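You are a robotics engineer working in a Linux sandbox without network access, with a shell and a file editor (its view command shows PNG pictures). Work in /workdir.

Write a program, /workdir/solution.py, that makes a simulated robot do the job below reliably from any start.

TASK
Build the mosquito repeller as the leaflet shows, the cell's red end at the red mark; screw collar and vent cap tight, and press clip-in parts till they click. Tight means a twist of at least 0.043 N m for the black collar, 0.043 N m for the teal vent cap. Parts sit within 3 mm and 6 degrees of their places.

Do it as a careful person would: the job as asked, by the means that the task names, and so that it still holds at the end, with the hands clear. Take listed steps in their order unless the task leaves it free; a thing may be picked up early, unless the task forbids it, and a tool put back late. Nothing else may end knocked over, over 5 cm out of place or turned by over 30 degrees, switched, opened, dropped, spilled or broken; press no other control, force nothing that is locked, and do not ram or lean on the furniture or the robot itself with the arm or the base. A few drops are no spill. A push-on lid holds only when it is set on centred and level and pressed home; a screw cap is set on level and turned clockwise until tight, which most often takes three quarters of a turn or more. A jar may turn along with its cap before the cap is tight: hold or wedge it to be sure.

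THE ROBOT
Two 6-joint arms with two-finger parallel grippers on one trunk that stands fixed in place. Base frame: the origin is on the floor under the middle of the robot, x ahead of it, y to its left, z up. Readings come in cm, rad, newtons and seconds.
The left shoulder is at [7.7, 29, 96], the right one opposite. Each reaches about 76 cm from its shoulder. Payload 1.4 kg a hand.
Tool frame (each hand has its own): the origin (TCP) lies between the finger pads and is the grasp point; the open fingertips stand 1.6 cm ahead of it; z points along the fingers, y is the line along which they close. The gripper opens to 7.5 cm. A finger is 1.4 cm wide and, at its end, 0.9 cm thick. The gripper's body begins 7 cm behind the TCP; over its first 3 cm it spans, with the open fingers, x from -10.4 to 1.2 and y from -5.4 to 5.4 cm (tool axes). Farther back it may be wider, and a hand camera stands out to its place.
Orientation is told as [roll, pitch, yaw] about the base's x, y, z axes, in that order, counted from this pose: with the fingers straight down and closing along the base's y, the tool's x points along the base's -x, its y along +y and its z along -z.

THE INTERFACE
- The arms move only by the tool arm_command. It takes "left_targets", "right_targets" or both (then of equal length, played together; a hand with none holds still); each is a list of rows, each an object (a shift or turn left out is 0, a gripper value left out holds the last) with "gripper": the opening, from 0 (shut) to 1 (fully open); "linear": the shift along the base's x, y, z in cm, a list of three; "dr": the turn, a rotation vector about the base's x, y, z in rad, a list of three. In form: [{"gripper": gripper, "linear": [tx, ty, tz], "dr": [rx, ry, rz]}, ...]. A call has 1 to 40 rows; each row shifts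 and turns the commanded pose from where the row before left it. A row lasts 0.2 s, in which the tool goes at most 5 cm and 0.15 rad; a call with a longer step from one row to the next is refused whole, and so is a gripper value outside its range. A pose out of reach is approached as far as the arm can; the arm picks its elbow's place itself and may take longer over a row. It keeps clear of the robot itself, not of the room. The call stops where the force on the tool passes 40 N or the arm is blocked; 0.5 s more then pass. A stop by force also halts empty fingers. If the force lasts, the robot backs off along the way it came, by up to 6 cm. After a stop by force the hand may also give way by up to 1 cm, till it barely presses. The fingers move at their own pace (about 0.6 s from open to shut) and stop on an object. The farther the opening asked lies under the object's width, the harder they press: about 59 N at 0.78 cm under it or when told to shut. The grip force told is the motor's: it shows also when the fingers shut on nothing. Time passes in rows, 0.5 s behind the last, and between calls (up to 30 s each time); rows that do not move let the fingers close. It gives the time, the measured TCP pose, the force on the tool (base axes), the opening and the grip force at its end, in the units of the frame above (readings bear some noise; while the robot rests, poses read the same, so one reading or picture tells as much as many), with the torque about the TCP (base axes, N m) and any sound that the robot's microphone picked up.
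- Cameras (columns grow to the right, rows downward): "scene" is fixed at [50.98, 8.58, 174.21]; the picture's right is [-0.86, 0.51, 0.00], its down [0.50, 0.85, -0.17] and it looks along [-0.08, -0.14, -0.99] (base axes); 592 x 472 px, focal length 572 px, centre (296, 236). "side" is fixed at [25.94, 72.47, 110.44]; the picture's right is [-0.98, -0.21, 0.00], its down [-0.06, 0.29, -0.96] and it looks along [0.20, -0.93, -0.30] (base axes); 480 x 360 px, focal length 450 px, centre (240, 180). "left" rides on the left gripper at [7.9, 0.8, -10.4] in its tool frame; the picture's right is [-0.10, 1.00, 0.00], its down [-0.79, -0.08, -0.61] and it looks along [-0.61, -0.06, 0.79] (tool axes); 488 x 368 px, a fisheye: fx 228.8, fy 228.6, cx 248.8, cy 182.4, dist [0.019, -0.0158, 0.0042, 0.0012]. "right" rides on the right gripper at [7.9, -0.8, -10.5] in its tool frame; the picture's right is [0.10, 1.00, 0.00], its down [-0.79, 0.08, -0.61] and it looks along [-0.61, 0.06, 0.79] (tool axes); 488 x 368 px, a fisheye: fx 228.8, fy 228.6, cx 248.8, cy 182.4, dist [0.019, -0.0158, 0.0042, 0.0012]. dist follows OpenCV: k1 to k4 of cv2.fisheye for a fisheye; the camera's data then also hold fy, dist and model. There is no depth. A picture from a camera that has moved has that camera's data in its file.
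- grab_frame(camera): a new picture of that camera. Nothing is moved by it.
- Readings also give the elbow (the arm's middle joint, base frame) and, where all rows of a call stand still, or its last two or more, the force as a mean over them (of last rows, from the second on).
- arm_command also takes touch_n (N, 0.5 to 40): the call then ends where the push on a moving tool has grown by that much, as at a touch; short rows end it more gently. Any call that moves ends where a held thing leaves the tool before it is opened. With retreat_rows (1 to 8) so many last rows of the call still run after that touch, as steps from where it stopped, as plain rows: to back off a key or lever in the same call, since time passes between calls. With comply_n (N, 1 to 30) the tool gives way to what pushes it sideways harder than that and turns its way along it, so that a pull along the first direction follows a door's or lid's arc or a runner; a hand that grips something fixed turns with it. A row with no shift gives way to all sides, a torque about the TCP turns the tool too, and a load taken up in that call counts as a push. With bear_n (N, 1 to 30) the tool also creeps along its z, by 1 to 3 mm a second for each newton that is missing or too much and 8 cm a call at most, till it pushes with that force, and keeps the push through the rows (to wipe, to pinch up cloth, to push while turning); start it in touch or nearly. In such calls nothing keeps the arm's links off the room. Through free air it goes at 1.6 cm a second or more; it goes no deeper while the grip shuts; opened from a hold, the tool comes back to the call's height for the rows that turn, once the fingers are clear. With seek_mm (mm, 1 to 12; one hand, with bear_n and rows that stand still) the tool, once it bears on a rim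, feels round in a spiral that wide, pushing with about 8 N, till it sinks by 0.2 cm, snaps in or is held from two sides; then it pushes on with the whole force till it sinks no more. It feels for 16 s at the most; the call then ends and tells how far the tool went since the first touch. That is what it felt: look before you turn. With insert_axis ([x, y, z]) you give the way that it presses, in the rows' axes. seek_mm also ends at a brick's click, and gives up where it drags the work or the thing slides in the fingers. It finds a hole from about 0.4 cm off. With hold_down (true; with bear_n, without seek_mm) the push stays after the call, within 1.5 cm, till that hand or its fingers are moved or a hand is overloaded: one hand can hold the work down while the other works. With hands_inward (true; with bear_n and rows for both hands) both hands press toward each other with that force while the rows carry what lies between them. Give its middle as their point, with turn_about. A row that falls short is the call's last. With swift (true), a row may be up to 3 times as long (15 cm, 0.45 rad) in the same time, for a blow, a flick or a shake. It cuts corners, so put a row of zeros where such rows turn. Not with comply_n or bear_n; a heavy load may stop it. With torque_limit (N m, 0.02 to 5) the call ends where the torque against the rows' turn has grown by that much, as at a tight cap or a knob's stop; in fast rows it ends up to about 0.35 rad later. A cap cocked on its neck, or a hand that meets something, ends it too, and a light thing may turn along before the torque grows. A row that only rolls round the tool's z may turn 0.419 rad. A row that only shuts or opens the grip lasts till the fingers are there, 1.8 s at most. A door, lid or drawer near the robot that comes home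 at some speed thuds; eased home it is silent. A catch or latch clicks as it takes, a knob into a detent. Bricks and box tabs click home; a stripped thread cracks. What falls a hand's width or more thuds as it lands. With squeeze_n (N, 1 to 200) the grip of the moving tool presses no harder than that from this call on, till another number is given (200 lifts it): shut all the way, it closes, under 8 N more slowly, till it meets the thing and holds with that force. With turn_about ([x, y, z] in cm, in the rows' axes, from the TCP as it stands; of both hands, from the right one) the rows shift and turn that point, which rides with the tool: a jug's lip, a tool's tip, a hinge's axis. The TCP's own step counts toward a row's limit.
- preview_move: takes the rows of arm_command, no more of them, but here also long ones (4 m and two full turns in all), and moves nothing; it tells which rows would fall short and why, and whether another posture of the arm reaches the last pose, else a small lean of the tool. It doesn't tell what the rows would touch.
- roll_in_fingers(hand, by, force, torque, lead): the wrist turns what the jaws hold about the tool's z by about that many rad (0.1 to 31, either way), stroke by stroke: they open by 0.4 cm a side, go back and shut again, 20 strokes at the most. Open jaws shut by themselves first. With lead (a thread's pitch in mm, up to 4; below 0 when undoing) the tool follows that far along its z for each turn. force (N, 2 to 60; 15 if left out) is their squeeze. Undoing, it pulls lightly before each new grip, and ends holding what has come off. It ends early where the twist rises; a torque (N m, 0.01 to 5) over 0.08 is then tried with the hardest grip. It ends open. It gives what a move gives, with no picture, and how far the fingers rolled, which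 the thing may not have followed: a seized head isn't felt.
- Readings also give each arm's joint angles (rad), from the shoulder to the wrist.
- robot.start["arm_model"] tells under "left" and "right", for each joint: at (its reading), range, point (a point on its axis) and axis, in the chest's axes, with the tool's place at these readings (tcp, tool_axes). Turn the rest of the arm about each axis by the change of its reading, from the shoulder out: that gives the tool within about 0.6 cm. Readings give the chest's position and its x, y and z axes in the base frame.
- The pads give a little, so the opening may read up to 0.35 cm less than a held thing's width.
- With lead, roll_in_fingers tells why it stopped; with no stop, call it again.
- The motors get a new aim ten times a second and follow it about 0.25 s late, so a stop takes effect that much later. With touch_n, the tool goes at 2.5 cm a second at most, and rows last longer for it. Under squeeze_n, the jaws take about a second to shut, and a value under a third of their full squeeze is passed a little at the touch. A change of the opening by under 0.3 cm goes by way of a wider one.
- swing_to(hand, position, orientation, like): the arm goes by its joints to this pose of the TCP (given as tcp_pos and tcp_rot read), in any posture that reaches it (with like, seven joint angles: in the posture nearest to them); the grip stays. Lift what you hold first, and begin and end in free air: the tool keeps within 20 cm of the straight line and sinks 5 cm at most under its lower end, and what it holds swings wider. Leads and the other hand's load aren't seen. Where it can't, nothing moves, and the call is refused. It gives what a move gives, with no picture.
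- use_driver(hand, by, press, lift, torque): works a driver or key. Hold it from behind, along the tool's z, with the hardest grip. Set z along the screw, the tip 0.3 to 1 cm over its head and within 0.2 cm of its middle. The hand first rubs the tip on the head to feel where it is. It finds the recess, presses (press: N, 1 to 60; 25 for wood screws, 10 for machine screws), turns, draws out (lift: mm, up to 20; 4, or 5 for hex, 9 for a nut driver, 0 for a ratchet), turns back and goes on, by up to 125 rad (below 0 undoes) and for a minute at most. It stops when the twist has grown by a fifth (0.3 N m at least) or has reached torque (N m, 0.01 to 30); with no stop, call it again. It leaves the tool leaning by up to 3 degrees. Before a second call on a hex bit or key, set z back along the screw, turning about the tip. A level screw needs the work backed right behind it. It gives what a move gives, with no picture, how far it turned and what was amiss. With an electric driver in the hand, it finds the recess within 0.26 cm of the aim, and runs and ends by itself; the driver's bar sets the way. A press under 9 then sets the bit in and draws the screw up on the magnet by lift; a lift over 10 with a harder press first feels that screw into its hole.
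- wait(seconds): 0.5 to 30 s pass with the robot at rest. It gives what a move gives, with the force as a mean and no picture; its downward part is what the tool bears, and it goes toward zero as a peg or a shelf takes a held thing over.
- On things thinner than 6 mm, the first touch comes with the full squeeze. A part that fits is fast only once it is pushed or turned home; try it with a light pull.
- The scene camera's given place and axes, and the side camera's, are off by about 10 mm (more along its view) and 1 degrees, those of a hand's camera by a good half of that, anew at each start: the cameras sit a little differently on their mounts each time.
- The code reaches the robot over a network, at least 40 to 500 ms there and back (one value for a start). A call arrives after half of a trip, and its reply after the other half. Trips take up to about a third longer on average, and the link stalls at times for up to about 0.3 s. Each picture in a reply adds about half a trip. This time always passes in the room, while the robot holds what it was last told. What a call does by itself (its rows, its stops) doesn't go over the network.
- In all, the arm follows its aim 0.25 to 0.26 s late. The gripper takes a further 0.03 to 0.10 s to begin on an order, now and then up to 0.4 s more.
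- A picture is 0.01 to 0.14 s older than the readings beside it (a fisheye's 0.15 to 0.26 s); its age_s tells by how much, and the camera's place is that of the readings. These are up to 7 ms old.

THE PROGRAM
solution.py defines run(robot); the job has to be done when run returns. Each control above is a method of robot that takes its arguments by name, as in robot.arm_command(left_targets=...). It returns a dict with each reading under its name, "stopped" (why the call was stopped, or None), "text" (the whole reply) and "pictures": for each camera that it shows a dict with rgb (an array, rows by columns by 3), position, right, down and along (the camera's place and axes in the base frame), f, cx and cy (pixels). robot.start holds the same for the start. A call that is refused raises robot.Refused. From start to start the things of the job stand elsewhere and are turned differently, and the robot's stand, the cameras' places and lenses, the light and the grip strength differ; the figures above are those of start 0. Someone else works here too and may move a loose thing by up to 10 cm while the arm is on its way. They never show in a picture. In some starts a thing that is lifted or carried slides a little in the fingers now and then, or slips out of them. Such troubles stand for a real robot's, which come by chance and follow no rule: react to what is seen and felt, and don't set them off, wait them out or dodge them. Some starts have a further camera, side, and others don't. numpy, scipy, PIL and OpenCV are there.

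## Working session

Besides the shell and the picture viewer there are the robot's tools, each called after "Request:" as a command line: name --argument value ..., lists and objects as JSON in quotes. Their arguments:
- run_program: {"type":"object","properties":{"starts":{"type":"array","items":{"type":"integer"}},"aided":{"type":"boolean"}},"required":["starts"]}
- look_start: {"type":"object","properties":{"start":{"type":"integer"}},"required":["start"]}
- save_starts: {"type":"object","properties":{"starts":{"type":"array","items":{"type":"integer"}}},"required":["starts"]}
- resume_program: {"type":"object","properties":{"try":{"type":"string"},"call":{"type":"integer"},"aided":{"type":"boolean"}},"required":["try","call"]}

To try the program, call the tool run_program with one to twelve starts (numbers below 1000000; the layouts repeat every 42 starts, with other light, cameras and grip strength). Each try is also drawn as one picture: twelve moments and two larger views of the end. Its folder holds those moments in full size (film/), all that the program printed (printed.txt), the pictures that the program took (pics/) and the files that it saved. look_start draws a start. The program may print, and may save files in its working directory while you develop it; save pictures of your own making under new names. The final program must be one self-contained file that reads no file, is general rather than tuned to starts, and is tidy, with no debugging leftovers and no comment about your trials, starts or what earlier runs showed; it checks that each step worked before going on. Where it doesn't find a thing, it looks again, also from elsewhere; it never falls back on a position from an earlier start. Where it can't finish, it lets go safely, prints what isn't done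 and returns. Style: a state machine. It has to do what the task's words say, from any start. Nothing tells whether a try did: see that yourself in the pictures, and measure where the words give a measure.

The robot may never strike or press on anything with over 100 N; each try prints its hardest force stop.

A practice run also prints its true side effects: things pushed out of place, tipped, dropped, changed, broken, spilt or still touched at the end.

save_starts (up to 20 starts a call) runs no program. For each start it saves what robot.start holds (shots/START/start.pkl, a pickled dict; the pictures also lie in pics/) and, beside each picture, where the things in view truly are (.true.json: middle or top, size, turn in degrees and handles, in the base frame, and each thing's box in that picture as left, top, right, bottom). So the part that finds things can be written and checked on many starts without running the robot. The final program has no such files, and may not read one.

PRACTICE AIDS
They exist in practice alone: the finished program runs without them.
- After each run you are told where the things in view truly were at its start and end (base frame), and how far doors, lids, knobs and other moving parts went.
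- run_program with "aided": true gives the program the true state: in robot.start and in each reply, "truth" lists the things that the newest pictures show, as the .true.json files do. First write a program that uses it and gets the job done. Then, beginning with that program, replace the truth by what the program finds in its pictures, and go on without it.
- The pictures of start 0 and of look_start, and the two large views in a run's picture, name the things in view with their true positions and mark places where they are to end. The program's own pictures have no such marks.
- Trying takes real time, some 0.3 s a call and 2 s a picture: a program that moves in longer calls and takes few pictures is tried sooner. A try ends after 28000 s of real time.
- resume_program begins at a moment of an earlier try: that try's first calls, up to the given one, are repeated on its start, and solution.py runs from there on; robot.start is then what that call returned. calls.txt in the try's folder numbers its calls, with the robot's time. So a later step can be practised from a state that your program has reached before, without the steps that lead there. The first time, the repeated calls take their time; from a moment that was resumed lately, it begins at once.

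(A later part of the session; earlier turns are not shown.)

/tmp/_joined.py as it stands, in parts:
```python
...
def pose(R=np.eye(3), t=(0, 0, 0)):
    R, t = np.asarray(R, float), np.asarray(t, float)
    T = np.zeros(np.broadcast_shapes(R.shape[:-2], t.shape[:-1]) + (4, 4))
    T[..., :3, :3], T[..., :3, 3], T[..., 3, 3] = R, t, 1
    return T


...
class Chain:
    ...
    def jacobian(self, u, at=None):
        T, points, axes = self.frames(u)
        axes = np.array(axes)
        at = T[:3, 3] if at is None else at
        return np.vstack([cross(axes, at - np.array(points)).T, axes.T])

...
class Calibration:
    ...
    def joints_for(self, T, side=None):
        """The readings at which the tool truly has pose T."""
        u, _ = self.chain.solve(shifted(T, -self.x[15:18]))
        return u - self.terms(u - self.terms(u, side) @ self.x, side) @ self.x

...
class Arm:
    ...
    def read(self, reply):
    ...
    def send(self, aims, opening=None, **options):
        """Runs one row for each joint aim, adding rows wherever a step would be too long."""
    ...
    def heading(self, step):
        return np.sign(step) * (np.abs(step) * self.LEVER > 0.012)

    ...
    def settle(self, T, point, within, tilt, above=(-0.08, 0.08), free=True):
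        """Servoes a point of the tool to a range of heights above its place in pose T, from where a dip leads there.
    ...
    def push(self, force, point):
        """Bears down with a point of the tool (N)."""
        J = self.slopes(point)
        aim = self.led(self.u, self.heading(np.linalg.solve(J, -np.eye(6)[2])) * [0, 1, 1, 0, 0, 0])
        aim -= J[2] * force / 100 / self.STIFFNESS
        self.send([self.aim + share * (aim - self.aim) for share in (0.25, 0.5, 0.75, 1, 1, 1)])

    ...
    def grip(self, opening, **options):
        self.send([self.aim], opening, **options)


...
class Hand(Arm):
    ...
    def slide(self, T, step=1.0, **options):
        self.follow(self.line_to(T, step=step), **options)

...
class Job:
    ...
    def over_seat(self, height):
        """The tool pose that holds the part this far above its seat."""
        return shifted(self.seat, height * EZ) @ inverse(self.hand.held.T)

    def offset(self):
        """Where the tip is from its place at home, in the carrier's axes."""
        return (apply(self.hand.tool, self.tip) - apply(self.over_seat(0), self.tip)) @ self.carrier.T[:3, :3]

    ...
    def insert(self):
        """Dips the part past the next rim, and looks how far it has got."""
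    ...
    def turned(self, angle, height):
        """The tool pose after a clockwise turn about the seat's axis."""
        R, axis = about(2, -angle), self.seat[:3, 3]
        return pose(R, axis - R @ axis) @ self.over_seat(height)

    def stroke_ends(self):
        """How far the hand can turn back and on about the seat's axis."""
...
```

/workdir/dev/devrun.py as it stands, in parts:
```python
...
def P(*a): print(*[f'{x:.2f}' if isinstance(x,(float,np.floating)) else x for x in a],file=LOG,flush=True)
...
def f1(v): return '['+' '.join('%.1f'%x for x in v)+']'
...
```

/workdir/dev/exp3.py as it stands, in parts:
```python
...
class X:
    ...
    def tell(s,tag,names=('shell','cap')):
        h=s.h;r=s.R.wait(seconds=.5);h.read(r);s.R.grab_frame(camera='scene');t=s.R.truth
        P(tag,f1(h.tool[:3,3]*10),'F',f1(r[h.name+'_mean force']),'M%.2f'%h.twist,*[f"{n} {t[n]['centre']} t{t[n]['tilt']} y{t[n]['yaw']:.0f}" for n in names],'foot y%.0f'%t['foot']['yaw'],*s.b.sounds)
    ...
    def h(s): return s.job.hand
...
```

```bash
cd /workdir; cat dev/stub.py; cat dev/exp3.py; cat dev/lg.sh
```

```text
import sys
sys.path.insert(0,'/workdir/dev')
import devrun as D
from devrun import *
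D.QUIET=True;D.LIMIT=480
def run(robot):
    lib.MOST_TROUBLES=4
    job,state=begin(robot);job.todo=list(CHAINS[start_number()//42%4]);drive(job,state,skip=True)
import sys
sys.path.insert(0,'/workdir/dev')
import devrun as D
from devrun import *
D.QUIET=True
class X:
    def __init__(s,robot,ck):
        s.job,s.state=begin(robot,ck and '/workdir/runs/'+ck);s.b=s.job.bench;s.R=D.ROB
    def tell(s,tag,names=('shell','cap')):
        h=s.h;r=s.R.wait(seconds=.5);h.read(r);s.R.grab_frame(camera='scene');t=s.R.truth
        P(tag,f1(h.tool[:3,3]*10),'F',f1(r[h.name+'_mean force']),'M%.2f'%h.twist,*[f"{n} {t[n]['centre']} t{t[n]['tilt']} y{t[n]['yaw']:.0f}" for n in names],'foot y%.0f'%t['foot']['yaw'],*s.b.sounds)
    def force(s,F,u0):
        h=s.h;J=h.slopes(0*EZ);aim=h.led(u0,0)+J[:3].T@np.array(F)/100/h.STIFFNESS
        h.send([h.aim+k*(aim-h.aim) for k in (.25,.5,.75,1,1,1)])
    def move(s,d): s.h.nudge(np.linalg.solve(s.h.slopes(EZ*0),np.r_[d,0,0,0]),False)
    @property
    def h(s): return s.job.hand
    def to(s,name,state):
        def until(j,st):
            s.state=st;return j.name==name and st.__name__==state
        drive(s.job,s.state,until)
#!/bin/bash
# lg.sh RUNNO starts...
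r=$1; shift
for s in "$@"; do echo == $s; sed 's/ r[-0-9.]*\/\([-0-9.]*\) err/ r\1/' /workdir/runs/${r}_start$s/log.txt | grep -v '^SURVEY\|^FINISH' | sed -z 's/\n   !!  heard: / +/g' | cut -c1-170; done
```

```bash
cd /workdir; cat solution.py | head -120; for s in 36 78 120 162 204 246 288; do echo == $s; awk '/^APPROACH|approach/{n++} {print}' runs/029_start$s/log.txt | tail -n 26 | cut -c1-190; done
```

```text
import sys
sys.path.insert(0,'/workdir/dev')
from exp3 import *
def run(robot):
    x=X(robot,None);job,b=x.job,x.b;v=start_number()//42
    job.todo=['shell','ring','cap'] if v>=5 else ['shell','cap']
    S=('shell',)
    def rearm(h,lifts):
        for lift in lifts:
            n=len(b.sounds);h.relax();T=h.tool
            if lift:
                h.slide(shifted(T,lift*EZ),.4,free=False);x.tell('lift %.1f'%lift,S)
                job.ledges=[.78];job.misses=[];b.look(h,'foot');h.settle(job.over_seat(min(lift,.8)),job.tip,within=.045,tilt=.015,above=(-.1,.5),free=False)
                h.dip(job.offset()[2]+.1,job.tip)
            h.push(8,job.tip)
            if 'snap' not in b.sounds[n:]: h.push(16,job.tip)
            x.tell('pushed',S);h.relax()
            if 'snap' in b.sounds[n:]: return True
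    if v in(0,1):
        x.to('shell','release');h=x.h;h.relax();x.tell('clipped',S)
        for rep in range(2):
            u0=h.u.copy();n=len(b.sounds)
            for f,d in product((3,5,7,9,11,14,17,20,25),((EX,-EX,EY,-EY) if v==0 else (EZ,))):
                x.force(f*d,u0)
                if 'pop' in b.sounds[n:] or d[1]<0 or v: x.tell('force %s'%(f*d),S)
                if 'pop' in b.sounds[n:] or v==0 and f>9: break
            if 'pop' not in b.sounds[n:] or not rearm(h,(0,.5,1,1.5,2.5,4)): return
        return
    if v==5:
        x.to('ring','insert');h=x.h;h.grip(0,squeeze_n=5)
    if v==6:
        x.to('ring','insert');x.state=job.insert();x.to('ring','insert') if x.state.__name__!='insert' else 0
        h=x.h
        for k in range(14):
            h.dip(.1,job.tip);x.tell('down %.2f'%job.offset()[2],('shell','ring'))
            if job.offset()[2]<.25 or b.sounds: break
        x.state=job.release
    x.to('cap','insert');h=x.h;x.tell('above '+f1(job.offset()*10));b.sounds.clear()
    if v==3: h.grip(0,squeeze_n=4.5)
    for k in range(16):
        z=job.offset()[2]
        if v==4 and z<.68: h.grip(job.leg.width+.9);x.tell('dropped');break
        h.dip(.08,job.tip);x.tell('down '+f1(job.offset()*10))
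        if b.sounds or z<.3: break
    h.grip(job.leg.width+.9);x.tell('let go')
    if 'pop' not in b.sounds:
        x.state=job.screw;x.to('cap','check');x.tell('screwed')
== 36
SURVEY #0
  search shell 0.63 [0.3 0.2 0.3] tilt 0/0 yaw -8/-90.0
PICK #39 shell left final tilt=0 0.97
  #62 look l NOLOC [0.0 0.0 -0.0 0.0 -0.0 0.0] foot 1.27 [1.0 -0.6 0.0 0.0 -0.0 -0.5] held 0.84 [-0.1 -0.0 -0.0 0.0 -0.0 -0.0]
  #64 look l NOLOC [-0.0 -0.0 -0.0 -0.0 0.0 -0.0] foot 1.28 [-0.1 0.0 0.0 0.0 -0.0 -0.0] held 0.85 [0.1 0.0 -0.0 -0.0 0.1 0.0]
  #68 look l NOLOC [0.0 0.0 0.0 0.0 0.0 0.0] foot 1.29 [-1.0 0.5 0.0 0.0 -0.0 0.5] held 0.85 [-0.1 -0.0 0.1 0.0 -0.0 0.0]
  #77 look l NOLOC [0.0 -0.0 0.0 -0.0 -0.0 -0.0] foot 1.30 [-0.0 0.1 0.0 0.0 -0.0 -0.5] held 0.85 [0.1 0.0 -0.1 -0.0 0.0 -0.0]
PRESS #77 [-0.1 0.7 6.1] r1.3/0.8 err [0.1 -0.8 -0.7] t1 -3.60 -0.11 z3.0-10.5 t1 y-179
   !!  heard: snap
RELEASE #79 [-0.9 1.3 -0.3] r1.3/0.8 err [-0.4 -0.3 -0.2] t2 -3.61 -0.01 z2.4-9.9 t1 y-179
clipped [332.8 156.6 823.0] F [-1.5 1.0 -0.9] M-0.03 shell [34.2, 15.1, 81.1] t1 y-94 foot y85 snap
force [-0. -3. -0.] [333.2 155.3 822.9] F [-0.9 2.1 -1.0] M0.01 shell [34.2, 15.1, 81.1] t1 y-94 foot y85 snap
   !!  heard: pop
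force [0. 5. 0.] [332.9 157.5 823.3] F [0.9 -4.7 -0.6] M-0.05 shell [34.3, 15.0, 81.2] t0 y-94 foot y85 snap pop
pushed [333.0 155.5 821.0] F [-0.4 -0.3 19.7] M0.00 shell [34.3, 15.0, 81.1] t0 y-94 foot y85 snap pop
lift 0.5 [333.8 156.1 825.8] F [0.6 -1.1 -1.8] M0.04 shell [34.3, 15.0, 81.5] t0 y-94 foot y85 snap pop
  #105 look l NOLOC [0.0 0.0 0.0 0.0 0.0 0.0] foot 1.31 [0.8 -0.9 -0.0 -0.0 -0.0 0.1] held 0.85 [0.0 -0.0 -0.0 0.0 0.1 -0.0]
   !!  heard: snap
pushed [333.1 155.5 821.8] F [0.9 -1.4 11.0] M0.01 shell [34.3, 15.0, 81.1] t1 y-95 foot y85 snap pop snap
force [-0. -3. -0.] [333.7 154.8 822.4] F [-1.8 3.0 -0.1] M0.05 shell [34.3, 15.0, 81.1] t0 y-95 foot y85 snap pop snap
force [-0. -5. -0.] [334.6 154.0 822.7] F [-1.2 4.0 -0.8] M0.09 shell [34.4, 15.0, 81.1] t0 y-95 foot y85 snap pop snap
force [-0. -7. -0.] [335.6 152.7 822.7] F [-2.0 5.6 -1.8] M0.14 shell [34.5, 14.9, 81.1] t0 y-95 foot y85 snap pop snap
force [-0. -9. -0.] [336.1 151.3 822.7] F [-0.1 5.3 -0.7] M0.20 shell [34.5, 14.8, 81.1] t0 y-95 foot y85 snap pop snap
== 78
SURVEY #0
PICK #33 shell left final tilt=0 0.85
  #47 look l NOLOC [-0.1 0.0 0.0 0.0 0.0 -0.0] foot 1.23 [-2.3 -1.2 0.1 0.0 0.0 0.2] held 0.94 [-0.9 0.3 -0.3 -0.2 -0.1 0.1]
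  #49 look l NOLOC [-0.1 0.1 -0.0 0.0 -0.0 0.0] foot 1.23 [-0.0 0.0 0.0 0.0 0.0 0.0] held 0.92 [0.0 0.0 -0.0 0.0 -0.0 -0.0]
  #54 look l NOLOC [0.0 -0.0 -0.0 -0.0 -0.0 -0.0] foot 1.15 [0.1 0.5 0.1 0.0 0.0 -0.1] held 0.93 [-0.0 -0.0 -0.0 0.0 -0.0 -0.0]
  #56 look l NOLOC [0.0 0.0 0.0 -0.0 -0.0 -0.0] foot 1.17 [-0.2 0.1 0.1 0.0 0.0 0.1] held 0.95 [-0.0 0.0 -0.0 -0.0 -0.0 0.0]
  #63 look l NOLOC [0.0 0.0 0.0 0.0 0.0 0.0] foot 1.24 [-0.5 -0.9 0.0 0.0 0.0 -0.1] held 0.93 [0.0 0.0 0.0 -0.0 0.1 0.0]
PRESS #68 [0.1 0.1 1.8] r1.2/0.9 err [0.0 0.2 -0.1] t2 -3.60 -0.11 z2.5-10.0 t1 y-180
   !!  heard: snap
RELEASE #70 [-0.7 -0.8 0.8] r1.2/0.9 err [0.4 0.9 -0.2] t2 -3.70 -0.12 z2.4-9.9 t1 y-180
clipped [331.4 146.0 824.6] F [-0.5 0.1 -0.8] M-0.01 shell [34.2, 15.0, 81.2] t1 y-95 foot y85 snap
force [0. 0. 3.] [331.3 146.3 824.9] F [-2.3 0.9 -3.7] M0.03 shell [34.2, 15.0, 81.2] t1 y-95 foot y85 snap
   !!  heard: pop
force [0. 0. 5.] [331.7 146.2 825.6] F [1.1 -0.8 -2.4] M-0.04 shell [34.3, 15.1, 81.3] t1 y-95 foot y85 snap pop
   !!  heard: snap
pushed [330.7 145.6 822.8] F [-0.4 -0.7 19.4] M-0.07 shell [34.2, 15.0, 81.1] t1 y-95 foot y85 snap pop snap
force [0. 0. 3.] [331.3 146.3 824.4] F [-1.4 0.5 -3.7] M0.00 shell [34.2, 15.0, 81.1] t1 y-95 foot y85 snap pop snap
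   !!  heard: pop
force [0. 0. 5.] [331.4 146.6 825.2] F [-1.0 0.6 -3.0] M0.02 shell [34.3, 15.1, 81.2] t1 y-95 foot y85 snap pop snap pop
   !!  heard: snap
pushed [331.2 146.0 823.6] F [0.9 -1.1 10.9] M-0.05 shell [34.2, 15.0, 81.1] t1 y-95 foot y85 snap pop snap pop snap
== 120
SURVEY #0
PICK #33 shell left final tilt=0 0.90
there is no free way for the left hand
RECOVER #34
PICK #42 shell left final tilt=0 0.89
  #58 look l NOLOC [-0.0 0.1 0.1 -0.0 -0.0 0.0] foot 1.12 [-3.1 -0.8 0.1 0.0 0.0 0.3] held 0.94 [1.0 0.3 0.3 -0.2 0.4 0.1]
  #70 look l NOLOC [0.0 0.0 0.0 0.0 0.0 0.0] foot 1.31 [-0.2 -0.2 0.0 0.0 0.0 -0.0] held 0.92 [-0.2 -0.0 0.1 -0.0 -0.0 0.0]
  #72 look l NOLOC [0.0 -0.0 0.0 -0.0 -0.0 0.0] foot 1.31 [0.0 0.0 0.0 0.0 0.0 0.0] held 0.92 [0.0 0.0 -0.0 0.0 0.0 0.0]
  #76 look l NOLOC [0.0 -0.0 -0.0 -0.0 -0.0 -0.0] foot 1.31 [-1.3 0.4 0.0 0.0 0.0 0.5] held 0.92 [0.0 0.0 0.0 0.0 -0.0 -0.0]
  #82 look l NOLOC [0.0 -0.0 -0.0 0.0 0.0 0.0] foot 1.29 [-0.3 -0.2 0.0 0.0 0.0 -0.6] held 0.91 [-0.1 -0.0 -0.5 0.1 -0.3 -0.0]
PRESS #82 [0.2 0.1 2.4] r1.3/0.9 err [0.4 -0.1 0.5] t1 -3.60 -0.11 z2.6-10.1 t1 y-180
   !!  heard: snap
RELEASE #84 [-0.3 -0.5 0.4] r1.3/0.9 err [-0.0 0.5 -0.5] t1 -3.60 -0.11 z2.4-9.9 t1 y-179
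PICK #94 cap left final tilt=0 0.31
above [0.4 1.4 10.8] [334.5 145.6 874.3] F [-0.3 0.0 -0.6] M-0.02 shell [34.2, 15.1, 81.1] t0 y-94 cap [34.3, 15.0, 86.5] t1 y-8 foot y85
down [0.3 0.9 9.2] [334.2 145.7 872.7] F [-3.4 1.6 0.7] M-0.02 shell [34.2, 15.1, 81.1] t0 y-94 cap [34.3, 15.1, 86.4] t0 y-8 foot y85
down [-0.0 0.3 7.5] [333.6 145.9 871.0] F [-3.9 2.0 0.3] M-0.03 shell [34.2, 15.1, 81.1] t0 y-94 cap [34.3, 15.1, 86.2] t1 y-8 foot y85
down [0.1 -0.8 5.1] [332.7 146.0 868.6] F [-3.4 2.3 0.2] M-0.02 shell [34.2, 15.1, 81.1] t0 y-94 cap [34.2, 15.1, 86.0] t1 y-8 foot y85
   !!  heard: pop
down [-0.0 -0.7 4.0] [332.9 146.1 867.5] F [-4.2 2.2 1.5] M-0.01 shell [34.2, 15.1, 81.1] t0 y-94 cap [34.2, 15.0, 85.9] t0 y-8 foot y85 pop
let go [332.3 146.1 866.1] F [-2.9 2.0 0.7] M-0.03 shell [34.1, 15.1, 81.1] t0 y-94 cap [34.1, 15.1, 85.9] t0 y-8 foot y85 pop
== 162
SURVEY #0
  search shell 0.44 [0.6 0.4 0.3] tilt 0/0 yaw -10/-90.0
PICK #39 shell left final tilt=0 1.00
  #54 look l NOLOC [0.1 0.1 0.0 -0.0 -0.0 0.0] foot 1.25 [-0.0 0.1 0.0 0.0 0.0 0.0] held 0.80 [-0.0 -0.0 -0.0 0.0 -0.0 0.0]
  #63 look l NOLOC [-0.0 -0.0 0.0 -0.0 0.0 -0.0] foot 1.24 [1.1 -0.5 0.0 0.0 -0.0 -0.5] held 0.80 [0.1 -0.0 0.1 0.0 0.1 -0.0]
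  #65 look l NOLOC [0.0 0.0 0.0 0.0 0.0 0.0] foot 1.25 [0.0 -0.0 0.0 0.0 -0.0 0.0] held 0.81 [0.0 0.0 -0.1 0.0 -0.0 0.0]
  #73 look l NOLOC [-0.1 -0.0 0.0 -0.0 0.0 -0.0] foot 1.29 [-0.0 -0.5 -0.0 0.0 -0.0 -0.1] held 0.80 [-0.1 -0.0 -0.0 0.0 -0.1 -0.0]
PRESS #73 [0.6 0.8 6.3] r1.3/0.8 err [0.7 -1.1 -0.5] t1 -3.60 -0.11 z3.1-10.6 t1 y-180
   !!  heard: snap
RELEASE #76 [-0.0 0.8 -1.3] r1.3/0.8 err [0.2 -0.1 -1.1] t1 -3.61 -0.01 z2.4-9.9 t1 y-180
PICK #86 cap left final tilt=1 0.31
above [0.7 1.5 10.2] [334.7 156.5 874.2] F [1.3 -1.0 0.0] M0.01 shell [34.2, 15.1, 81.1] t0 y-95 cap [34.2, 15.0, 86.5] t1 y20 foot y85
down [0.5 0.9 9.3] [334.2 156.7 873.3] F [-2.6 0.9 1.3] M-0.02 shell [34.2, 15.1, 81.1] t0 y-95 cap [34.2, 15.0, 86.4] t1 y20 foot y85
down [0.6 0.7 8.7] [334.0 156.6 872.7] F [-0.5 0.4 1.5] M-0.01 shell [34.2, 15.1, 81.1] t0 y-95 cap [34.2, 15.0, 86.4] t1 y20 foot y85
down [0.3 0.0 7.2] [333.4 156.9 870.9] F [-2.8 1.2 0.7] M0.03 shell [34.2, 15.1, 81.1] t0 y-95 cap [34.2, 15.0, 86.2] t1 y20 foot y85
down [-0.1 -0.3 4.5] [333.2 157.1 868.5] F [-2.5 1.0 1.0] M0.01 shell [34.2, 15.1, 81.1] t0 y-95 cap [34.1, 15.1, 86.0] t1 y20 foot y85
   !!  heard: pop
down [0.1 0.2 3.6] [333.8 157.1 867.5] F [-2.6 0.7 3.1] M0.01 shell [34.2, 15.1, 81.1] t0 y-95 cap [34.2, 15.1, 85.9] t0 y20 foot y85 pop
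let go [332.3 157.9 863.2] F [-2.4 0.7 0.2] M0.00 shell [34.2, 15.1, 81.1] t0 y-95 cap [34.2, 15.1, 85.9] t0 y20 foot y85 pop
== 204
SURVEY #0
PICK #33 shell left final tilt=0 0.93
  #51 look l NOLOC [0.1 0.2 0.0 -0.0 0.0 0.0] foot 1.32 [0.1 0.1 0.0 0.0 -0.0 0.0] held 0.89 [-0.0 -0.0 -0.0 -0.0 -0.0 0.0]
  #68 look l NOLOC [0.0 -0.1 0.0 -0.0 -0.0 -0.0] foot 1.33 [-0.5 0.3 -0.0 -0.0 0.0 0.0] held 0.89 [0.0 -0.0 -0.6 0.0 -0.2 -0.0]
PRESS #68 [0.5 0.4 6.5] r1.3/0.9 err [0.8 -0.5 -0.4] t1 -3.60 -0.11 z3.1-10.5 t1 y-180
   !!  heard: snap
RELEASE #70 [0.1 0.3 -0.1] r1.3/0.9 err [0.4 0.7 0.1] t1 -3.61 -0.01 z2.4-9.9 t1 y-180
PICK #80 cap left final tilt=1 0.31
above [0.2 1.4 9.2] [334.6 156.2 874.0] F [-2.0 0.9 -0.7] M0.02 shell [34.2, 15.1, 81.1] t0 y-95 cap [34.3, 15.0, 86.4] t0 y3 foot y85
down [0.0 1.2 7.8] [334.5 156.4 872.5] F [-2.8 1.3 0.7] M0.01 shell [34.2, 15.1, 81.1] t0 y-95 cap [34.3, 15.0, 86.3] t0 y3 foot y85
   !!  heard: pop
down [-0.2 0.1 4.2] [333.7 156.5 868.9] F [-4.0 2.1 1.1] M0.00 shell [34.2, 15.1, 81.2] t1 y-95 cap [34.2, 15.0, 85.9] t1 y3 foot y85 pop
let go [333.8 156.4 868.9] F [-2.6 1.5 0.7] M-0.03 shell [34.2, 15.1, 81.2] t0 y-95 cap [34.1, 15.1, 86.0] t0 y3 foot y85 pop
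== 246
down [-0.8 -1.1 7.7] [335.5 154.9 872.0] F [-2.0 0.8 1.2] M0.04 shell [34.2, 15.1, 81.1] t0 y-95 cap [34.3, 15.0, 86.2] t1 y0 foot y85
down [-0.8 -0.4 6.0] [334.9 154.9 870.4] F [-2.5 1.5 1.2] M-0.04 shell [34.2, 15.1, 81.1] t0 y-95 cap [34.2, 15.0, 86.1] t1 y0 foot y85
down [-0.8 -0.1 5.1] [334.7 154.8 869.4] F [-2.7 1.4 1.3] M-0.03 shell [34.2, 15.0, 81.2] t1 y-94 cap [34.2, 15.0, 86.0] t1 y0 foot y85
down [-0.9 -0.2 4.7] [334.8 154.8 869.1] F [-3.4 1.7 1.8] M0.00 shell [34.2, 15.0, 81.2] t1 y-94 cap [34.2, 15.0, 86.0] t1 y0 foot y85
down [-0.9 -0.2 4.7] [334.8 154.8 869.1] F [-3.2 1.6 2.0] M0.02 shell [34.2, 15.0, 81.2] t1 y-94 cap [34.2, 15.0, 85.9] t1 y0 foot y85
down [-0.9 -0.2 4.3] [334.8 154.8 868.7] F [-4.0 2.0 2.2] M0.03 shell [34.2, 15.0, 81.2] t1 y-94 cap [34.2, 15.0, 85.9] t1 y0 foot y85
down [-1.0 -0.2 4.0] [334.8 154.7 868.5] F [-4.8 2.6 2.5] M0.01 shell [34.2, 15.0, 81.2] t1 y-94 cap [34.2, 15.0, 85.9] t1 y0 foot y85
down [-1.0 -0.2 4.0] [334.9 154.6 868.4] F [-4.3 2.5 2.8] M0.01 shell [34.2, 15.0, 81.2] t1 y-94 cap [34.3, 15.0, 85.9] t1 y0 foot y85
down [-1.0 -0.3 3.9] [334.9 154.6 868.3] F [-4.3 2.4 3.3] M-0.03 shell [34.2, 15.0, 81.2] t1 y-94 cap [34.3, 15.0, 85.9] t1 y0 foot y85
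down [-1.1 -0.4 3.8] [335.0 154.5 868.2] F [-4.2 2.5 3.3] M-0.02 shell [34.2, 15.0, 81.2] t1 y-94 cap [34.3, 15.0, 85.9] t1 y0 foot y85
down [-1.3 -0.4 3.9] [335.1 154.3 868.3] F [-4.7 2.7 3.5] M-0.03 shell [34.2, 15.0, 81.2] t1 y-94 cap [34.3, 14.9, 85.9] t1 y0 foot y85
down [-1.3 -0.7 3.9] [335.8 154.0 868.3] F [-5.4 3.2 3.5] M-0.04 shell [34.2, 15.0, 81.2] t1 y-94 cap [34.3, 14.9, 85.9] t1 y1 foot y85
down [-1.7 -1.1 3.9] [335.9 153.7 868.3] F [-5.8 3.4 3.5] M-0.02 shell [34.2, 15.0, 81.2] t1 y-94 cap [34.3, 14.9, 86.0] t2 y1 foot y85
down [-1.8 -1.4 3.9] [336.1 153.7 868.4] F [-5.9 3.4 3.3] M-0.01 shell [34.3, 15.0, 81.2] t2 y-94 cap [34.4, 14.9, 86.0] t2 y1 foot y85
down [-2.0 -2.0 4.2] [336.9 153.3 868.6] F [-5.4 3.5 3.7] M0.00 shell [34.3, 15.0, 81.2] t2 y-94 cap [34.4, 14.9, 86.0] t2 y1 foot y85
let go [336.1 153.9 864.2] F [-2.5 0.9 1.3] M-0.01 shell [34.2, 15.1, 81.2] t0 y-94 cap [34.2, 15.1, 86.0] t0 y0 foot y85
SCREW #242 [-1.4 -1.0 -0.2] r1.0/1.0 err [-2.0 -0.7 -5.9] t3 -3.61 -0.01 z9.8-12.2 t0 y-85
   !!  heard: snap
   !!  heard: pop
   !!  heard: snap
   !!  heard: pop
   !!  heard: snap
   !! stopped in row 4 (left hand): the torque grew by the amount asked heard: pop
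  twists 0.8:0.09 0.9:0.08 1.4:0.09 1.2:0.10 1.3:0.12 1.4:0.05 1.2:0.08 1.2:0.19 0.3:STOP 0.0:STOP
RELEASE #287 [-0.4 0.7 0.4] r1.0/1.0 err [-1.1 0.5 0.8] t0 -3.63 0.12 z9.2-11.6 t0 y96
screwed [333.9 155.3 900.5] F [1.0 -0.9 -0.6] M0.01 shell [34.1, 15.0, 81.1] t0 y-96 cap [34.1, 15.0, 85.4] t0 y180 foot y84 snap pop snap pop snap pop
== 288
RELEASE #82 [-1.2 0.1 -0.1] r1.3/0.8 err [-0.7 0.2 -0.8] t1 -3.60 -0.11 z2.4-9.9 t1 y-180
PICK #92 ring left final tilt=0 0.67
down 0.82 [325.4 156.0 875.9] F [-1.9 0.8 0.9] M0.01 shell [34.2, 15.1, 81.1] t0 y-95 ring [34.3, 15.0, 85.8] t2 y86 foot y85
down 0.68 [324.7 156.4 874.3] F [-3.5 1.3 0.5] M0.03 shell [34.2, 15.1, 81.1] t0 y-95 ring [34.2, 15.1, 85.6] t2 y86 foot y85
down 0.51 [324.3 156.4 872.7] F [-2.7 1.1 0.7] M-0.01 shell [34.2, 15.1, 81.1] t0 y-95 ring [34.2, 15.1, 85.4] t3 y86 foot y85
down 0.38 [323.9 156.5 871.5] F [-0.8 0.6 1.2] M-0.01 shell [34.2, 15.1, 81.1] t0 y-95 ring [34.1, 15.1, 85.3] t3 y86 foot y85
down 0.36 [323.8 156.5 871.2] F [-1.7 1.0 1.6] M-0.02 shell [34.2, 15.1, 81.1] t0 y-95 ring [34.1, 15.1, 85.3] t3 y86 foot y85
down 0.34 [323.8 156.4 870.6] F [-0.9 0.9 1.6] M-0.05 shell [34.2, 15.1, 81.1] t0 y-95 ring [34.2, 15.1, 85.3] t3 y86 foot y85
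down 0.28 [323.8 156.4 870.5] F [-2.4 1.4 1.6] M-0.04 shell [34.2, 15.1, 81.1] t0 y-95 ring [34.2, 15.1, 85.2] t3 y86 foot y85
down 0.27 [323.9 156.3 870.4] F [-1.0 0.8 1.4] M-0.02 shell [34.2, 15.1, 81.1] t0 y-95 ring [34.2, 15.1, 85.2] t3 y86 foot y85
down 0.26 [324.0 156.2 870.2] F [-1.2 0.9 1.2] M-0.07 shell [34.2, 15.1, 81.1] t0 y-95 ring [34.2, 15.1, 85.2] t3 y86 foot y85
down 0.26 [324.0 156.1 870.2] F [-1.1 0.8 1.3] M-0.05 shell [34.2, 15.1, 81.1] t0 y-95 ring [34.2, 15.1, 85.2] t3 y86 foot y85
RELEASE #153 [0.2 -0.6 2.5] r0.8/0.9 err [1.0 0.5 -0.2] t2 -3.60 -0.11 z9.0-11.4 t3 y1
PRESS_HOME #156
   !!  heard: snap
PICK #172 cap left final tilt=0 0.31
above [0.6 1.9 12.1] [324.9 155.3 875.6] F [0.8 0.2 -0.3] M-0.06 shell [34.2, 15.1, 81.1] t0 y-95 cap [34.3, 15.0, 86.7] t0 y-120 foot y85
down [0.7 1.8 11.8] [324.8 155.2 875.2] F [-1.6 1.8 0.9] M-0.05 shell [34.2, 15.1, 81.1] t0 y-95 cap [34.3, 15.0, 86.6] t0 y-120 foot y85
down [0.6 1.2 10.7] [324.3 155.3 874.2] F [-2.4 2.4 0.6] M-0.02 shell [34.2, 15.1, 81.1] t0 y-95 cap [34.3, 15.0, 86.5] t0 y-120 foot y85
down [0.5 1.2 9.8] [324.4 155.3 873.3] F [-2.5 1.9 1.0] M-0.02 shell [34.2, 15.1, 81.1] t0 y-95 cap [34.2, 15.0, 86.4] t0 y-120 foot y85
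down [0.5 1.1 9.6] [324.3 155.3 873.1] F [-2.1 1.8 0.8] M-0.02 shell [34.2, 15.1, 81.1] t0 y-95 cap [34.2, 15.0, 86.4] t0 y-121 foot y85
down [0.3 0.7 8.2] [324.0 155.5 871.7] F [-2.6 2.4 0.8] M-0.04 shell [34.2, 15.1, 81.1] t0 y-95 cap [34.2, 15.0, 86.3] t0 y-121 foot y85
down [-0.1 -0.1 6.0] [323.4 155.8 869.4] F [-3.6 2.7 0.7] M-0.05 shell [34.2, 15.1, 81.1] t0 y-95 cap [34.1, 15.0, 86.1] t1 y-121 foot y85
   !!  heard: pop
down [-0.2 -0.5 4.3] [323.1 156.0 867.8] F [-3.1 2.6 1.1] M0.00 shell [34.1, 15.0, 81.1] t0 y-95 cap [34.1, 15.0, 85.9] t0 y-121 foot y85 pop
let go [323.1 155.9 867.8] F [-3.8 2.4 0.7] M-0.04 shell [34.1, 15.1, 81.1] t0 y-95 cap [34.1, 15.1, 85.9] t0 y-121 foot y85 pop
```

```bash
cd /workdir; cat dev/devrun.py; ls runs/029_start288 | tr '\n' ' '; ls runs/029_start120 | tr '\n' ' '
```

```text
"""dev wrapper: logging, checkpoints, picture records"""
import os,sys
os.environ['OMP_NUM_THREADS']=os.environ['OPENBLAS_NUM_THREADS']='1'
import lib,re,traceback,json
from lib import *
class Rob:
    def __init__(s,r,n=0): s.r=r;s.n=n;s.start=r.start;s.Refused=r.Refused;s.truth={};s.clock=0;s.note(r.start)
    def note(s,rep):
        s.clock=rep.get('clock',s.clock);s.last=rep
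        t=rep.get('truth')
        if t:
            for x in (t['things'] if isinstance(t,dict) else t):
                if x['name'] in SHORT: s.truth[SHORT[x['name']]]=x
    def __getattr__(s,k):
        f=getattr(s.r,k)
        def g(**a):
            rep=f(**a);s.n+=k!='preview_move';s.note(rep);print(s.n,k,{x:y for x,y in a.items() if 'targets' not in x},*[l for l in rep['text'].splitlines() if not re.match('chest|(left|right)_(elbow|joint)|truth',l)],sep=' | ',file=CALLS,flush=True)
            extra=[l for l in rep['text'].splitlines() if re.search('sound|heard|click|thud|crack|short|reach|clear',l,re.I) and 'seek' not in a]
            if extra or rep.get('stopped') and 'torque' not in rep['stopped']: P('   !!',(rep.get('stopped') or '').split('; the comm')[0],*extra)
            return rep
        return g
def P(*a): print(*[f'{x:.2f}' if isinstance(x,(float,np.floating)) else x for x in a],file=LOG,flush=True)
QUIET=False;LIMIT=1500
MM=np.array([10,10,10,57.3,57.3,57.3])
def f1(v): return '['+' '.join('%.1f'%x for x in v)+']'
def record(view,things,tag,at,size):
    im=cv2.hconcat([closeup(view,at,size,240),closeup(view,at,size,240,things)]);cv2.imwrite(f'L{ROB.n:04d}_{tag}.png',im[...,::-1])
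def closeup(v,X,size,n=260,things=()):
    z=unit(X-v.eye);r=unit(np.cross(z,EZ));dn=np.cross(z,r);a,b=np.meshgrid(*[np.linspace(-size,size,n)]*2)
    uv=v.project(X+a[...,None]*r+b[...,None]*dn).astype(np.float32);im=cv2.remap(v.image,uv,None,cv2.INTER_CUBIC)
    im=(255*np.clip(im/np.percentile(im,99.5),0,1)**.8).astype(np.uint8)
    for t in things:
        Q=v.contour(t,things)[0]-v.eye;Q=Q*(norm(X-v.eye)/(Q@z))[:,None]
        for p in Q: cv2.circle(im,tuple(np.round((np.array([p@r,p@dn])/size+1)/2*(n-1)*16).astype(int)),10,(255,0,255),-1,cv2.LINE_AA,4)
    return im
def true_rel(name,ref='foot'):
    t,f=ROB.truth.get(name),ROB.truth.get(ref)
    if not t or not f: return ''
    d=(np.array(t['centre'])-f['centre'])@about(2,np.radians(f['yaw']));return f"TRUE {name} rel {d[0]:.2f} {d[1]:.2f} z{t['foot_top_z'][0]-75:.1f}-{t['foot_top_z'][1]-75:.1f} t{t['tilt']} y{wrap(t['yaw']-f['yaw'],360):.0f}"
_look=Bench.look
_snap=Hand.snap
def snap(hand):
    v=_snap(hand)
    if BENCH is not None:
        keep=BENCH.views;BENCH.views=[]
        Pk(open(f'K{ROB.n:04d}.pkl','wb')).dump((BENCH,hand.name,LOOKING,pack(ROB.last['pictures'][hand.name]),ROB.truth));BENCH.views=keep
    return v
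Hand.snap=snap;BENCH=ROB=None
def replay(f):
    """bench, hand, name, truth; hand.snap gives the recorded picture"""
    b,h,name,pic,tr=Up(open(f,'rb')).load();hand=b.hands[h=='right'];pic=unpack(pic);hand.snap=lambda:hand.view_of(pic);return b,hand,name,tr
def look(b,hand,name=None):
    global BENCH,LOOKING
    BENCH,LOOKING=b,name
    e=hand.tool;t0=b.things[name].T if name in b.things else None;h0=hand.held.T if hand.held else None
    v=_look(b,hand,name);o=[f'  #{ROB.n} look {hand.name[0]}','' if b.views and b.views[-1] is v else 'NOLOC',f1(gap(hand.tool,e)*MM)]
    things=b.scene
    if name in b.things: t=b.things[name];o+=[name,t.rating,f1(gap(t.T,t0)*MM)];at,size=t.middle,min(t.shape.radius,4)+1
    if hand.held:
        o+=['held',hand.held.rating,f1(gap(hand.held.T,h0)*MM)];w=Thing(hand.held.name,v.T@inverse(hand.mount)@hand.held.T);things=things+[w];at,size=w.middle-.5*EZ,w.shape.radius+1
    if name in b.things or hand.held:
        u=copy(v);u.free=hand.view_of(ROB.last['pictures'][hand.name]).free if 'pictures' in ROB.last and ROB.last['pictures'] else v.free;record(u,things,name or 'held',at,size)
    if not QUIET or 'NOLOC' in o: P(*o)
    return v
Bench.look=look
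_search=Bench.search
def search(b,name,grid):
    t=_search(b,name,grid);tr=ROB.truth.get(name);e='';bad=False
    if t and tr and 'pad' in ROB.truth: e=f1((t.middle-b.pad.middle-tr['centre']+ROB.truth['pad']['centre'])*10)+f" tilt {np.degrees(np.arccos(np.clip(t.T[2,2],-1,1))):.0f}/{tr['tilt']} yaw {np.degrees(np.arctan2(t.T[1,0],t.T[0,0])):.0f}/{tr['yaw']}"
    if e: bad=norm(t.middle-b.pad.middle-tr['centre']+ROB.truth['pad']['centre'])>.3 or abs(np.degrees(np.arccos(np.clip(t.T[2,2],-1,1)))-tr['tilt'])>8 or (PARTS[name].turns and abs(wrap(np.degrees(np.arctan2(t.T[1,0],t.T[0,0]))-tr['yaw'],360/PARTS[name].turns))>6 and tr['tilt']<30)
    if not QUIET or not t or t.rating<.5 or bad: P('  search',name,t and t.rating,e)
    return t
Bench.search=search
_measure=Bench.measure
def measure(b,name,views):
    t,e=_measure(b,name,views);P('  seen',name,len(views),t.rating,'rise',e,true_rel(name)[10+len(name):]);return t,e
Bench.measure=measure
_follow=Arm.follow
def follow(h,path,opening=None,free=True,ease=True,**k):
    u=h.u[5]
    try: _follow(h,path,opening,free,ease,**k)
    except Stopped as e:
        if not ease: TW.append('%.1f:STOP'%(u-h.u[5]))
        raise
    if not ease: TW.append('%.1f:%.2f'%(u-h.u[5],h.twist))
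Arm.follow=follow;TW=[]
_nudge=Arm.nudge
def nudge(h,step,free=True):
    u=h.u;sd=h.cal.side.copy();_nudge(h,step,free);print(ROB.n,h.name[0],int(free),*np.round(np.r_[step*1000,(h.u-u)*1000,sd],1),file=NUDGES,flush=True)
Arm.nudge=nudge;NUDGES=open('/dev/null','w')
lib.print=P;LOG=sys.stdout
class Pk(pickle.Pickler):
    def persistent_id(s,o):
        if isinstance(o,Rob): return 'rob'
        if isinstance(o,Shape): return next((k for k,v in SHAPES.items() if v is o),None)
class Up(pickle.Unpickler):
    def find_class(s,m,n): return (ROB.Refused if ROB else Exception) if n=='Refused' else super().find_class(m,n)
    def persistent_load(s,k): return ROB if k=='rob' else SHAPES[k]
def checkpoint(job,state):
    import gzip
    b=job.bench;keep=b.views;b.views=[]
    try: Pk(open(f'ck{ROB.n:04d}.pkl','wb')).dump((job,state.__name__,ROB.n,ROB.truth))
    except Exception as e: os.remove(f'ck{ROB.n:04d}.pkl')
    b.views=keep
def begin(robot,resume=None):
    global LOG,CALLS,ROB,NUDGES
    NUDGES=open('nudges.txt','w')
    LOG=open('log.txt','w');CALLS=open('replies.txt','w');ROB=Rob(robot)
    if resume:
        job,state,ROB.n,ROB.truth=Up(open(resume,'rb')).load();return job,getattr(job,state)
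    job=Job(ROB);return job,job.survey
def status(job):
    h=job.leg.hand;o=[]
    if h.held and job.leg.final:
        try:
            o+=[f1(job.offset()*10),'r%.1f/%.1f'%(job.carrier.rating,h.held.rating)]
            t,f=ROB.truth.get(job.name),ROB.truth.get('foot')
            foot=job.bench.things['foot'];W=h.tool@h.held.T
            e=(apply(W,h.held.shape.middle)-foot.middle)-(np.array(t['centre'])-f['centre']);x=unit(h.tool[:3,0]*[1,1,0])
            o+=['err',f1(np.array([e@x,e@np.cross(x,EZ),e[2]])*10),'t%.0f'%np.degrees(np.arccos(W[2,2]))]
        except Exception: pass
    return o+[true_rel(job.name)[10+len(job.name):]]
CHAINS=[STEPS,STEPS[:4],STEPS[4:8],('refill',*STEPS[8:])]
def start_number(): return int(os.getcwd().split('start')[-1])
def drive(job,state,until=None,skip=False):
    while state:
        n=state.__name__;o=[]
        if n=='finish' and skip and len(job.todo)>1:
            P('SKIP',job.name)
            if job.holding: job.hand.open_to(4);job.withdraw(job.hand)
            gone={job.name}
            for k in STEPS:
                if PARTS[k].carrier in gone: gone.add(k)
            job.todo=[k for k in job.todo if k not in gone];job.begin_part()
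            if job.todo: state=job.locate;continue
        if n=='pick': o=[job.name,job.leg.hand.name,'final' if job.leg.final else 'free' if job.leg.goals is None else 'stop',f'tilt={np.degrees(np.arccos(min(1,-(squared_up(job.name,job.bench.things[job.name].T)@job.leg.grip)[2,2]))):.0f}',job.leg.cost]
        elif n in VERBOSE: o=status(job)
        if n not in('locate','plan','approach','set_down','align','insert','sink','stroke','wind_back','check') or not QUIET:
            if TW: P('  twists',*TW);TW.clear()
            P(f'{n.upper()} #{ROB.n}',*o)
        if n not in('stroke','wind_back'): checkpoint(job,state)
        if ROB.n>LIMIT: P('LIMIT');return
        if until and until(job,state): return
        try: state=job.step(state)
        except Exception: P(traceback.format_exc()[-700:]);return
VERBOSE=('align','insert','sink','press','screw','release','caught')
K0004.pkl K0007.pkl K0010.pkl K0013.pkl K0017.pkl K0020.pkl K0023.pkl K0026.pkl K0030.pkl K0033.pkl K0037.pkl K0040.pkl K0044.pkl K0047.pkl K0057.pkl K0059.pkl K0062.pkl K0068.pkl K0070.pkl K0076.pkl K0080.pkl K0089.pkl K0092.pkl K0096.pkl K0099.pkl K0108.pkl K0111.pkl K0117.pkl K0119.pkl K0159.pkl K0169.pkl K0172.pkl K0176.pkl K0179.pkl K0186.pkl K0189.pkl L0044_shell.png L0047_shell.png L0057_foot.png L0059_foot.png L0062_foot.png L0068_foot.png L0070_foot.png L0076_foot.png L0080_foot.png L0096_ring.png L0099_ring.png L0108_shell.png L0111_shell.png L0117_shell.png L0119_shell.png L0159_ring.png L0176_cap.png L0179_cap.png L0186_shell.png L0189_shell.png calls.txt ck0000.pkl ck0026.pkl ck0040.pkl ck0054.pkl ck0057.pkl ck0064.pkl ck0068.pkl ck0076.pkl ck0080.pkl ck0082.pkl ck0085.pkl ck0092.pkl ck0105.pkl ck0108.pkl ck0113.pkl ck0117.pkl ck0123.pkl ck0153.pkl ck0156.pkl ck0165.pkl ck0172.pkl ck0183.pkl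 ck0186.pkl ck0190.pkl film film.png log.txt nudges.txt pics printed.txt replies.txt solution.py K0004.pkl K0007.pkl K0010.pkl K0013.pkl K0017.pkl K0020.pkl K0023.pkl K0026.pkl K0030.pkl K0033.pkl K0039.pkl K0042.pkl K0046.pkl K0049.pkl K0058.pkl K0060.pkl K0066.pkl K0070.pkl K0072.pkl K0076.pkl K0082.pkl K0091.pkl K0094.pkl K0098.pkl K0101.pkl K0110.pkl K0113.pkl L0046_shell.png L0049_shell.png L0058_foot.png L0060_foot.png L0066_foot.png L0070_foot.png L0072_foot.png L0076_foot.png L0082_foot.png L0098_cap.png L0101_cap.png L0110_shell.png L0113_shell.png calls.txt ck0000.pkl ck0026.pkl ck0033.pkl ck0034.pkl ck0036.pkl ck0042.pkl ck0055.pkl ck0058.pkl ck0066.pkl ck0070.pkl ck0078.pkl ck0082.pkl ck0084.pkl ck0087.pkl ck0094.pkl ck0107.pkl ck0110.pkl ck0117.pkl film film.png log.txt nudges.txt pics printed.txt replies.txt solution.py 
```

```bash
cd /workdir; cat > solution.py <<'EOF'
import sys
sys.path.insert(0,'/workdir/dev')
from exp3 import *
def run(robot):
    x=X(robot,'029_start288/ck0190.pkl');job,b=x.job,x.b;h=x.h;b.sounds.clear()
    x.tell('above '+f1(job.offset()*10))
    h.settle(job.over_seat(.8),job.tip,within=.05,tilt=.03,above=(-.08,.08));x.tell('low '+f1(job.offset()*10))
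    h.grip(job.leg.width+.9);x.tell('dropped')
    h.settle(job.over_seat(.4),job.tip,within=.05,tilt=.03,above=(-.08,.08));x.tell('down '+f1(job.offset()*10))
    h.grip(0,squeeze_n=4.5);x.tell('gripped')
    h.push(4,job.tip);x.tell('pushed '+f1(job.offset()*10))
    print(open('log.txt').read())
EOF
sed -n 188,192p runs/029_start288/calls.txt | cut -c1-200
```

```text
188 385.0 s wait
189 385.2 s grab_frame
190 388.1 s arm_command
191 389.2 s wait
192 389.4 s grab_frame
```

Request:
resume_program --try "runs/029_start288" --call 190 --aided true

```text
start 288: the program ran to its end; ended at 413 s after 21 calls; force stops 0; side effects: mh cover is still touched; picture: runs/030_start288/film.png
truly, at the start (base frame, cm): weighted heater foot middle [34.4, 18.7, 76.6], turned 85.0 degrees; green heater cell middle [39.8, -23.5, 77.1], turned -90.0 degrees; amber refill middle [41.0, -10.7, 79.1], turned -90.0 degrees; beige wick middle [41.0, -17.0, 79.4], turned -90.0 degrees; teal cell cover middle [28.3, -23.5, 76.8], turned -90.0 degrees; white wick holder middle [29.7, 5.3, 75.7], turned -21.0 degrees; black collar middle [28.7, -18.1, 77.5], turned 62.0 degrees; white heater shell middle [41.0, -2.7, 80.1], turned -90.0 degrees; brown heating ring middle [33.8, -10.7, 77.1], turned -90.0 degrees; teal vent cap middle [26.6, -8.3, 77.6], turned -64.0 degrees; orange button cap middle [34.1, 7.3, 75.8], turned -165.0 degrees; green lamp lens middle [34.3, -30.2, 75.8], turned -73.0 degrees; mosquito repeller leaflet middle [56.5, -3.0, 88.3], turned -90.0 degrees; grey parts pad middle [33.8, -12.5, 75.7], turned -90.0 degrees
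truly, at the end (base frame, cm): weighted heater foot middle [34.4, 18.6, 76.6], turned 85.0 degrees; green heater cell middle [39.8, -23.5, 77.1], turned -90.0 degrees; amber refill middle [41.0, -10.7, 79.1], turned -90.0 degrees; beige wick middle [41.0, -17.0, 79.4], turned -90.0 degrees; teal cell cover middle [28.3, -23.5, 76.8], turned -90.0 degrees; white wick holder middle [29.7, 5.3, 75.7], turned -21.0 degrees; black collar middle [28.7, -18.1, 77.5], turned 62.0 degrees; white heater shell middle [34.2, 15.0, 81.1], turned -95.0 degrees; brown heating ring middle [34.2, 15.0, 84.9], turned 87.0 degrees; teal vent cap middle [34.2, 15.0, 85.9], turned -121.0 degrees; orange button cap middle [34.1, 7.3, 75.8], turned -165.0 degrees; green lamp lens middle [34.3, -30.2, 75.8], turned -73.0 degrees; mosquito repeller leaflet middle [56.5, -3.0, 88.3], turned -90.0 degrees; grey parts pad middle [33.8, -12.5, 75.7], turned -90.0 degrees
above [0.6 1.9 12.1] [325.4 154.7 876.1] F [1.9 -0.5 0.1] M-0.06 shell [34.2, 15.1, 81.1] t0 y-95 cap [34.4, 14.9, 86.5] t0 y-120 foot y85
low [0.1 0.3 8.3] [323.6 155.7 871.7] F [1.5 0.2 -0.0] M-0.04 shell [34.2, 15.1, 81.1] t0 y-95 cap [34.2, 15.1, 86.1] t1 y-120 foot y85
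dropped [323.6 155.7 871.8] F [1.6 0.0 0.3] M-0.05 shell [34.2, 15.1, 81.1] t0 y-95 cap [34.2, 15.1, 85.9] t0 y-120 foot y85
down [-0.3 0.1 4.8] [323.6 155.9 868.3] F [-0.4 1.1 -0.8] M-0.02 shell [34.2, 15.1, 81.1] t0 y-95 cap [34.2, 15.1, 85.9] t0 y-120 foot y85
   !!  heard: pop
gripped [323.6 155.7 868.3] F [0.1 1.4 0.2] M-0.06 shell [34.2, 15.0, 81.1] t0 y-95 cap [34.1, 15.0, 85.9] t0 y-121 foot y85 pop
pushed [0.2 0.1 3.8] [323.6 155.5 867.2] F [-0.2 1.0 6.7] M-0.01 shell [34.2, 15.0, 81.1] t0 y-95 cap [34.2, 15.0, 85.9] t0 y-121 foot y85 pop
```

```bash
cd /workdir; cat >> dev/exp3.py <<'EOF'
    def drop(s):
        job,h=s.job,s.h
        h.settle(job.over_seat(.8),job.tip,within=.05,tilt=.03,above=(-.08,.08));h.grip(job.leg.width+.9)
    def on_top(s,opening=3.0,height=.45):
        """fingertips onto the cap's top"""
        job,h=s.job,s.h
        R=h.held.T[:3,:3];h.held.T=h.taken=pose(R,FINGERTIP*EZ-R@(2.4*EZ))
        h.slide(job.over_seat(height+.7));h.grip(opening);h.span=0
        h.settle(job.over_seat(height),job.tip,within=.05,tilt=.02,above=(.2,.6));h.dip(job.offset()[2]-height+.3,job.tip)
    def arc(s,a0,a1,height,F,step=.12,**opt):
        job,h=s.job,s.h
        path=[h.cal.joints_for(job.turned(a,height)) for a in np.linspace(a0,a1,int(abs(a1-a0)/step)+2)[1:]]
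        heads=h.heading(np.diff([h.u,*path],axis=0))
        aims=[h.led(u,hd)-h.chain.jacobian(u)[2]*F/100/h.STIFFNESS for u,hd in zip(path,heads)]
        h.send([*aims,aims[-1]],**opt)
EOF
cat > solution.py <<'EOF'
import sys
sys.path.insert(0,'/workdir/dev')
from exp3 import *
def run(robot):
    x=X(robot,'029_start288/ck0190.pkl');job,b=x.job,x.b;h=x.h;b.sounds.clear()
    x.drop();x.on_top();x.tell('top '+f1(job.offset()*10));P('range',job.stroke_ends())
    h.push(10,job.tip);x.tell('pushed '+f1(job.offset()*10))
    a=0
    for k in range(4):
        x.arc(a,a+.4,.35,10);a+=.4;x.tell('turn '+f1(job.offset()*10))
    print(open('log.txt').read())
EOF
```

```text
(no output)
```

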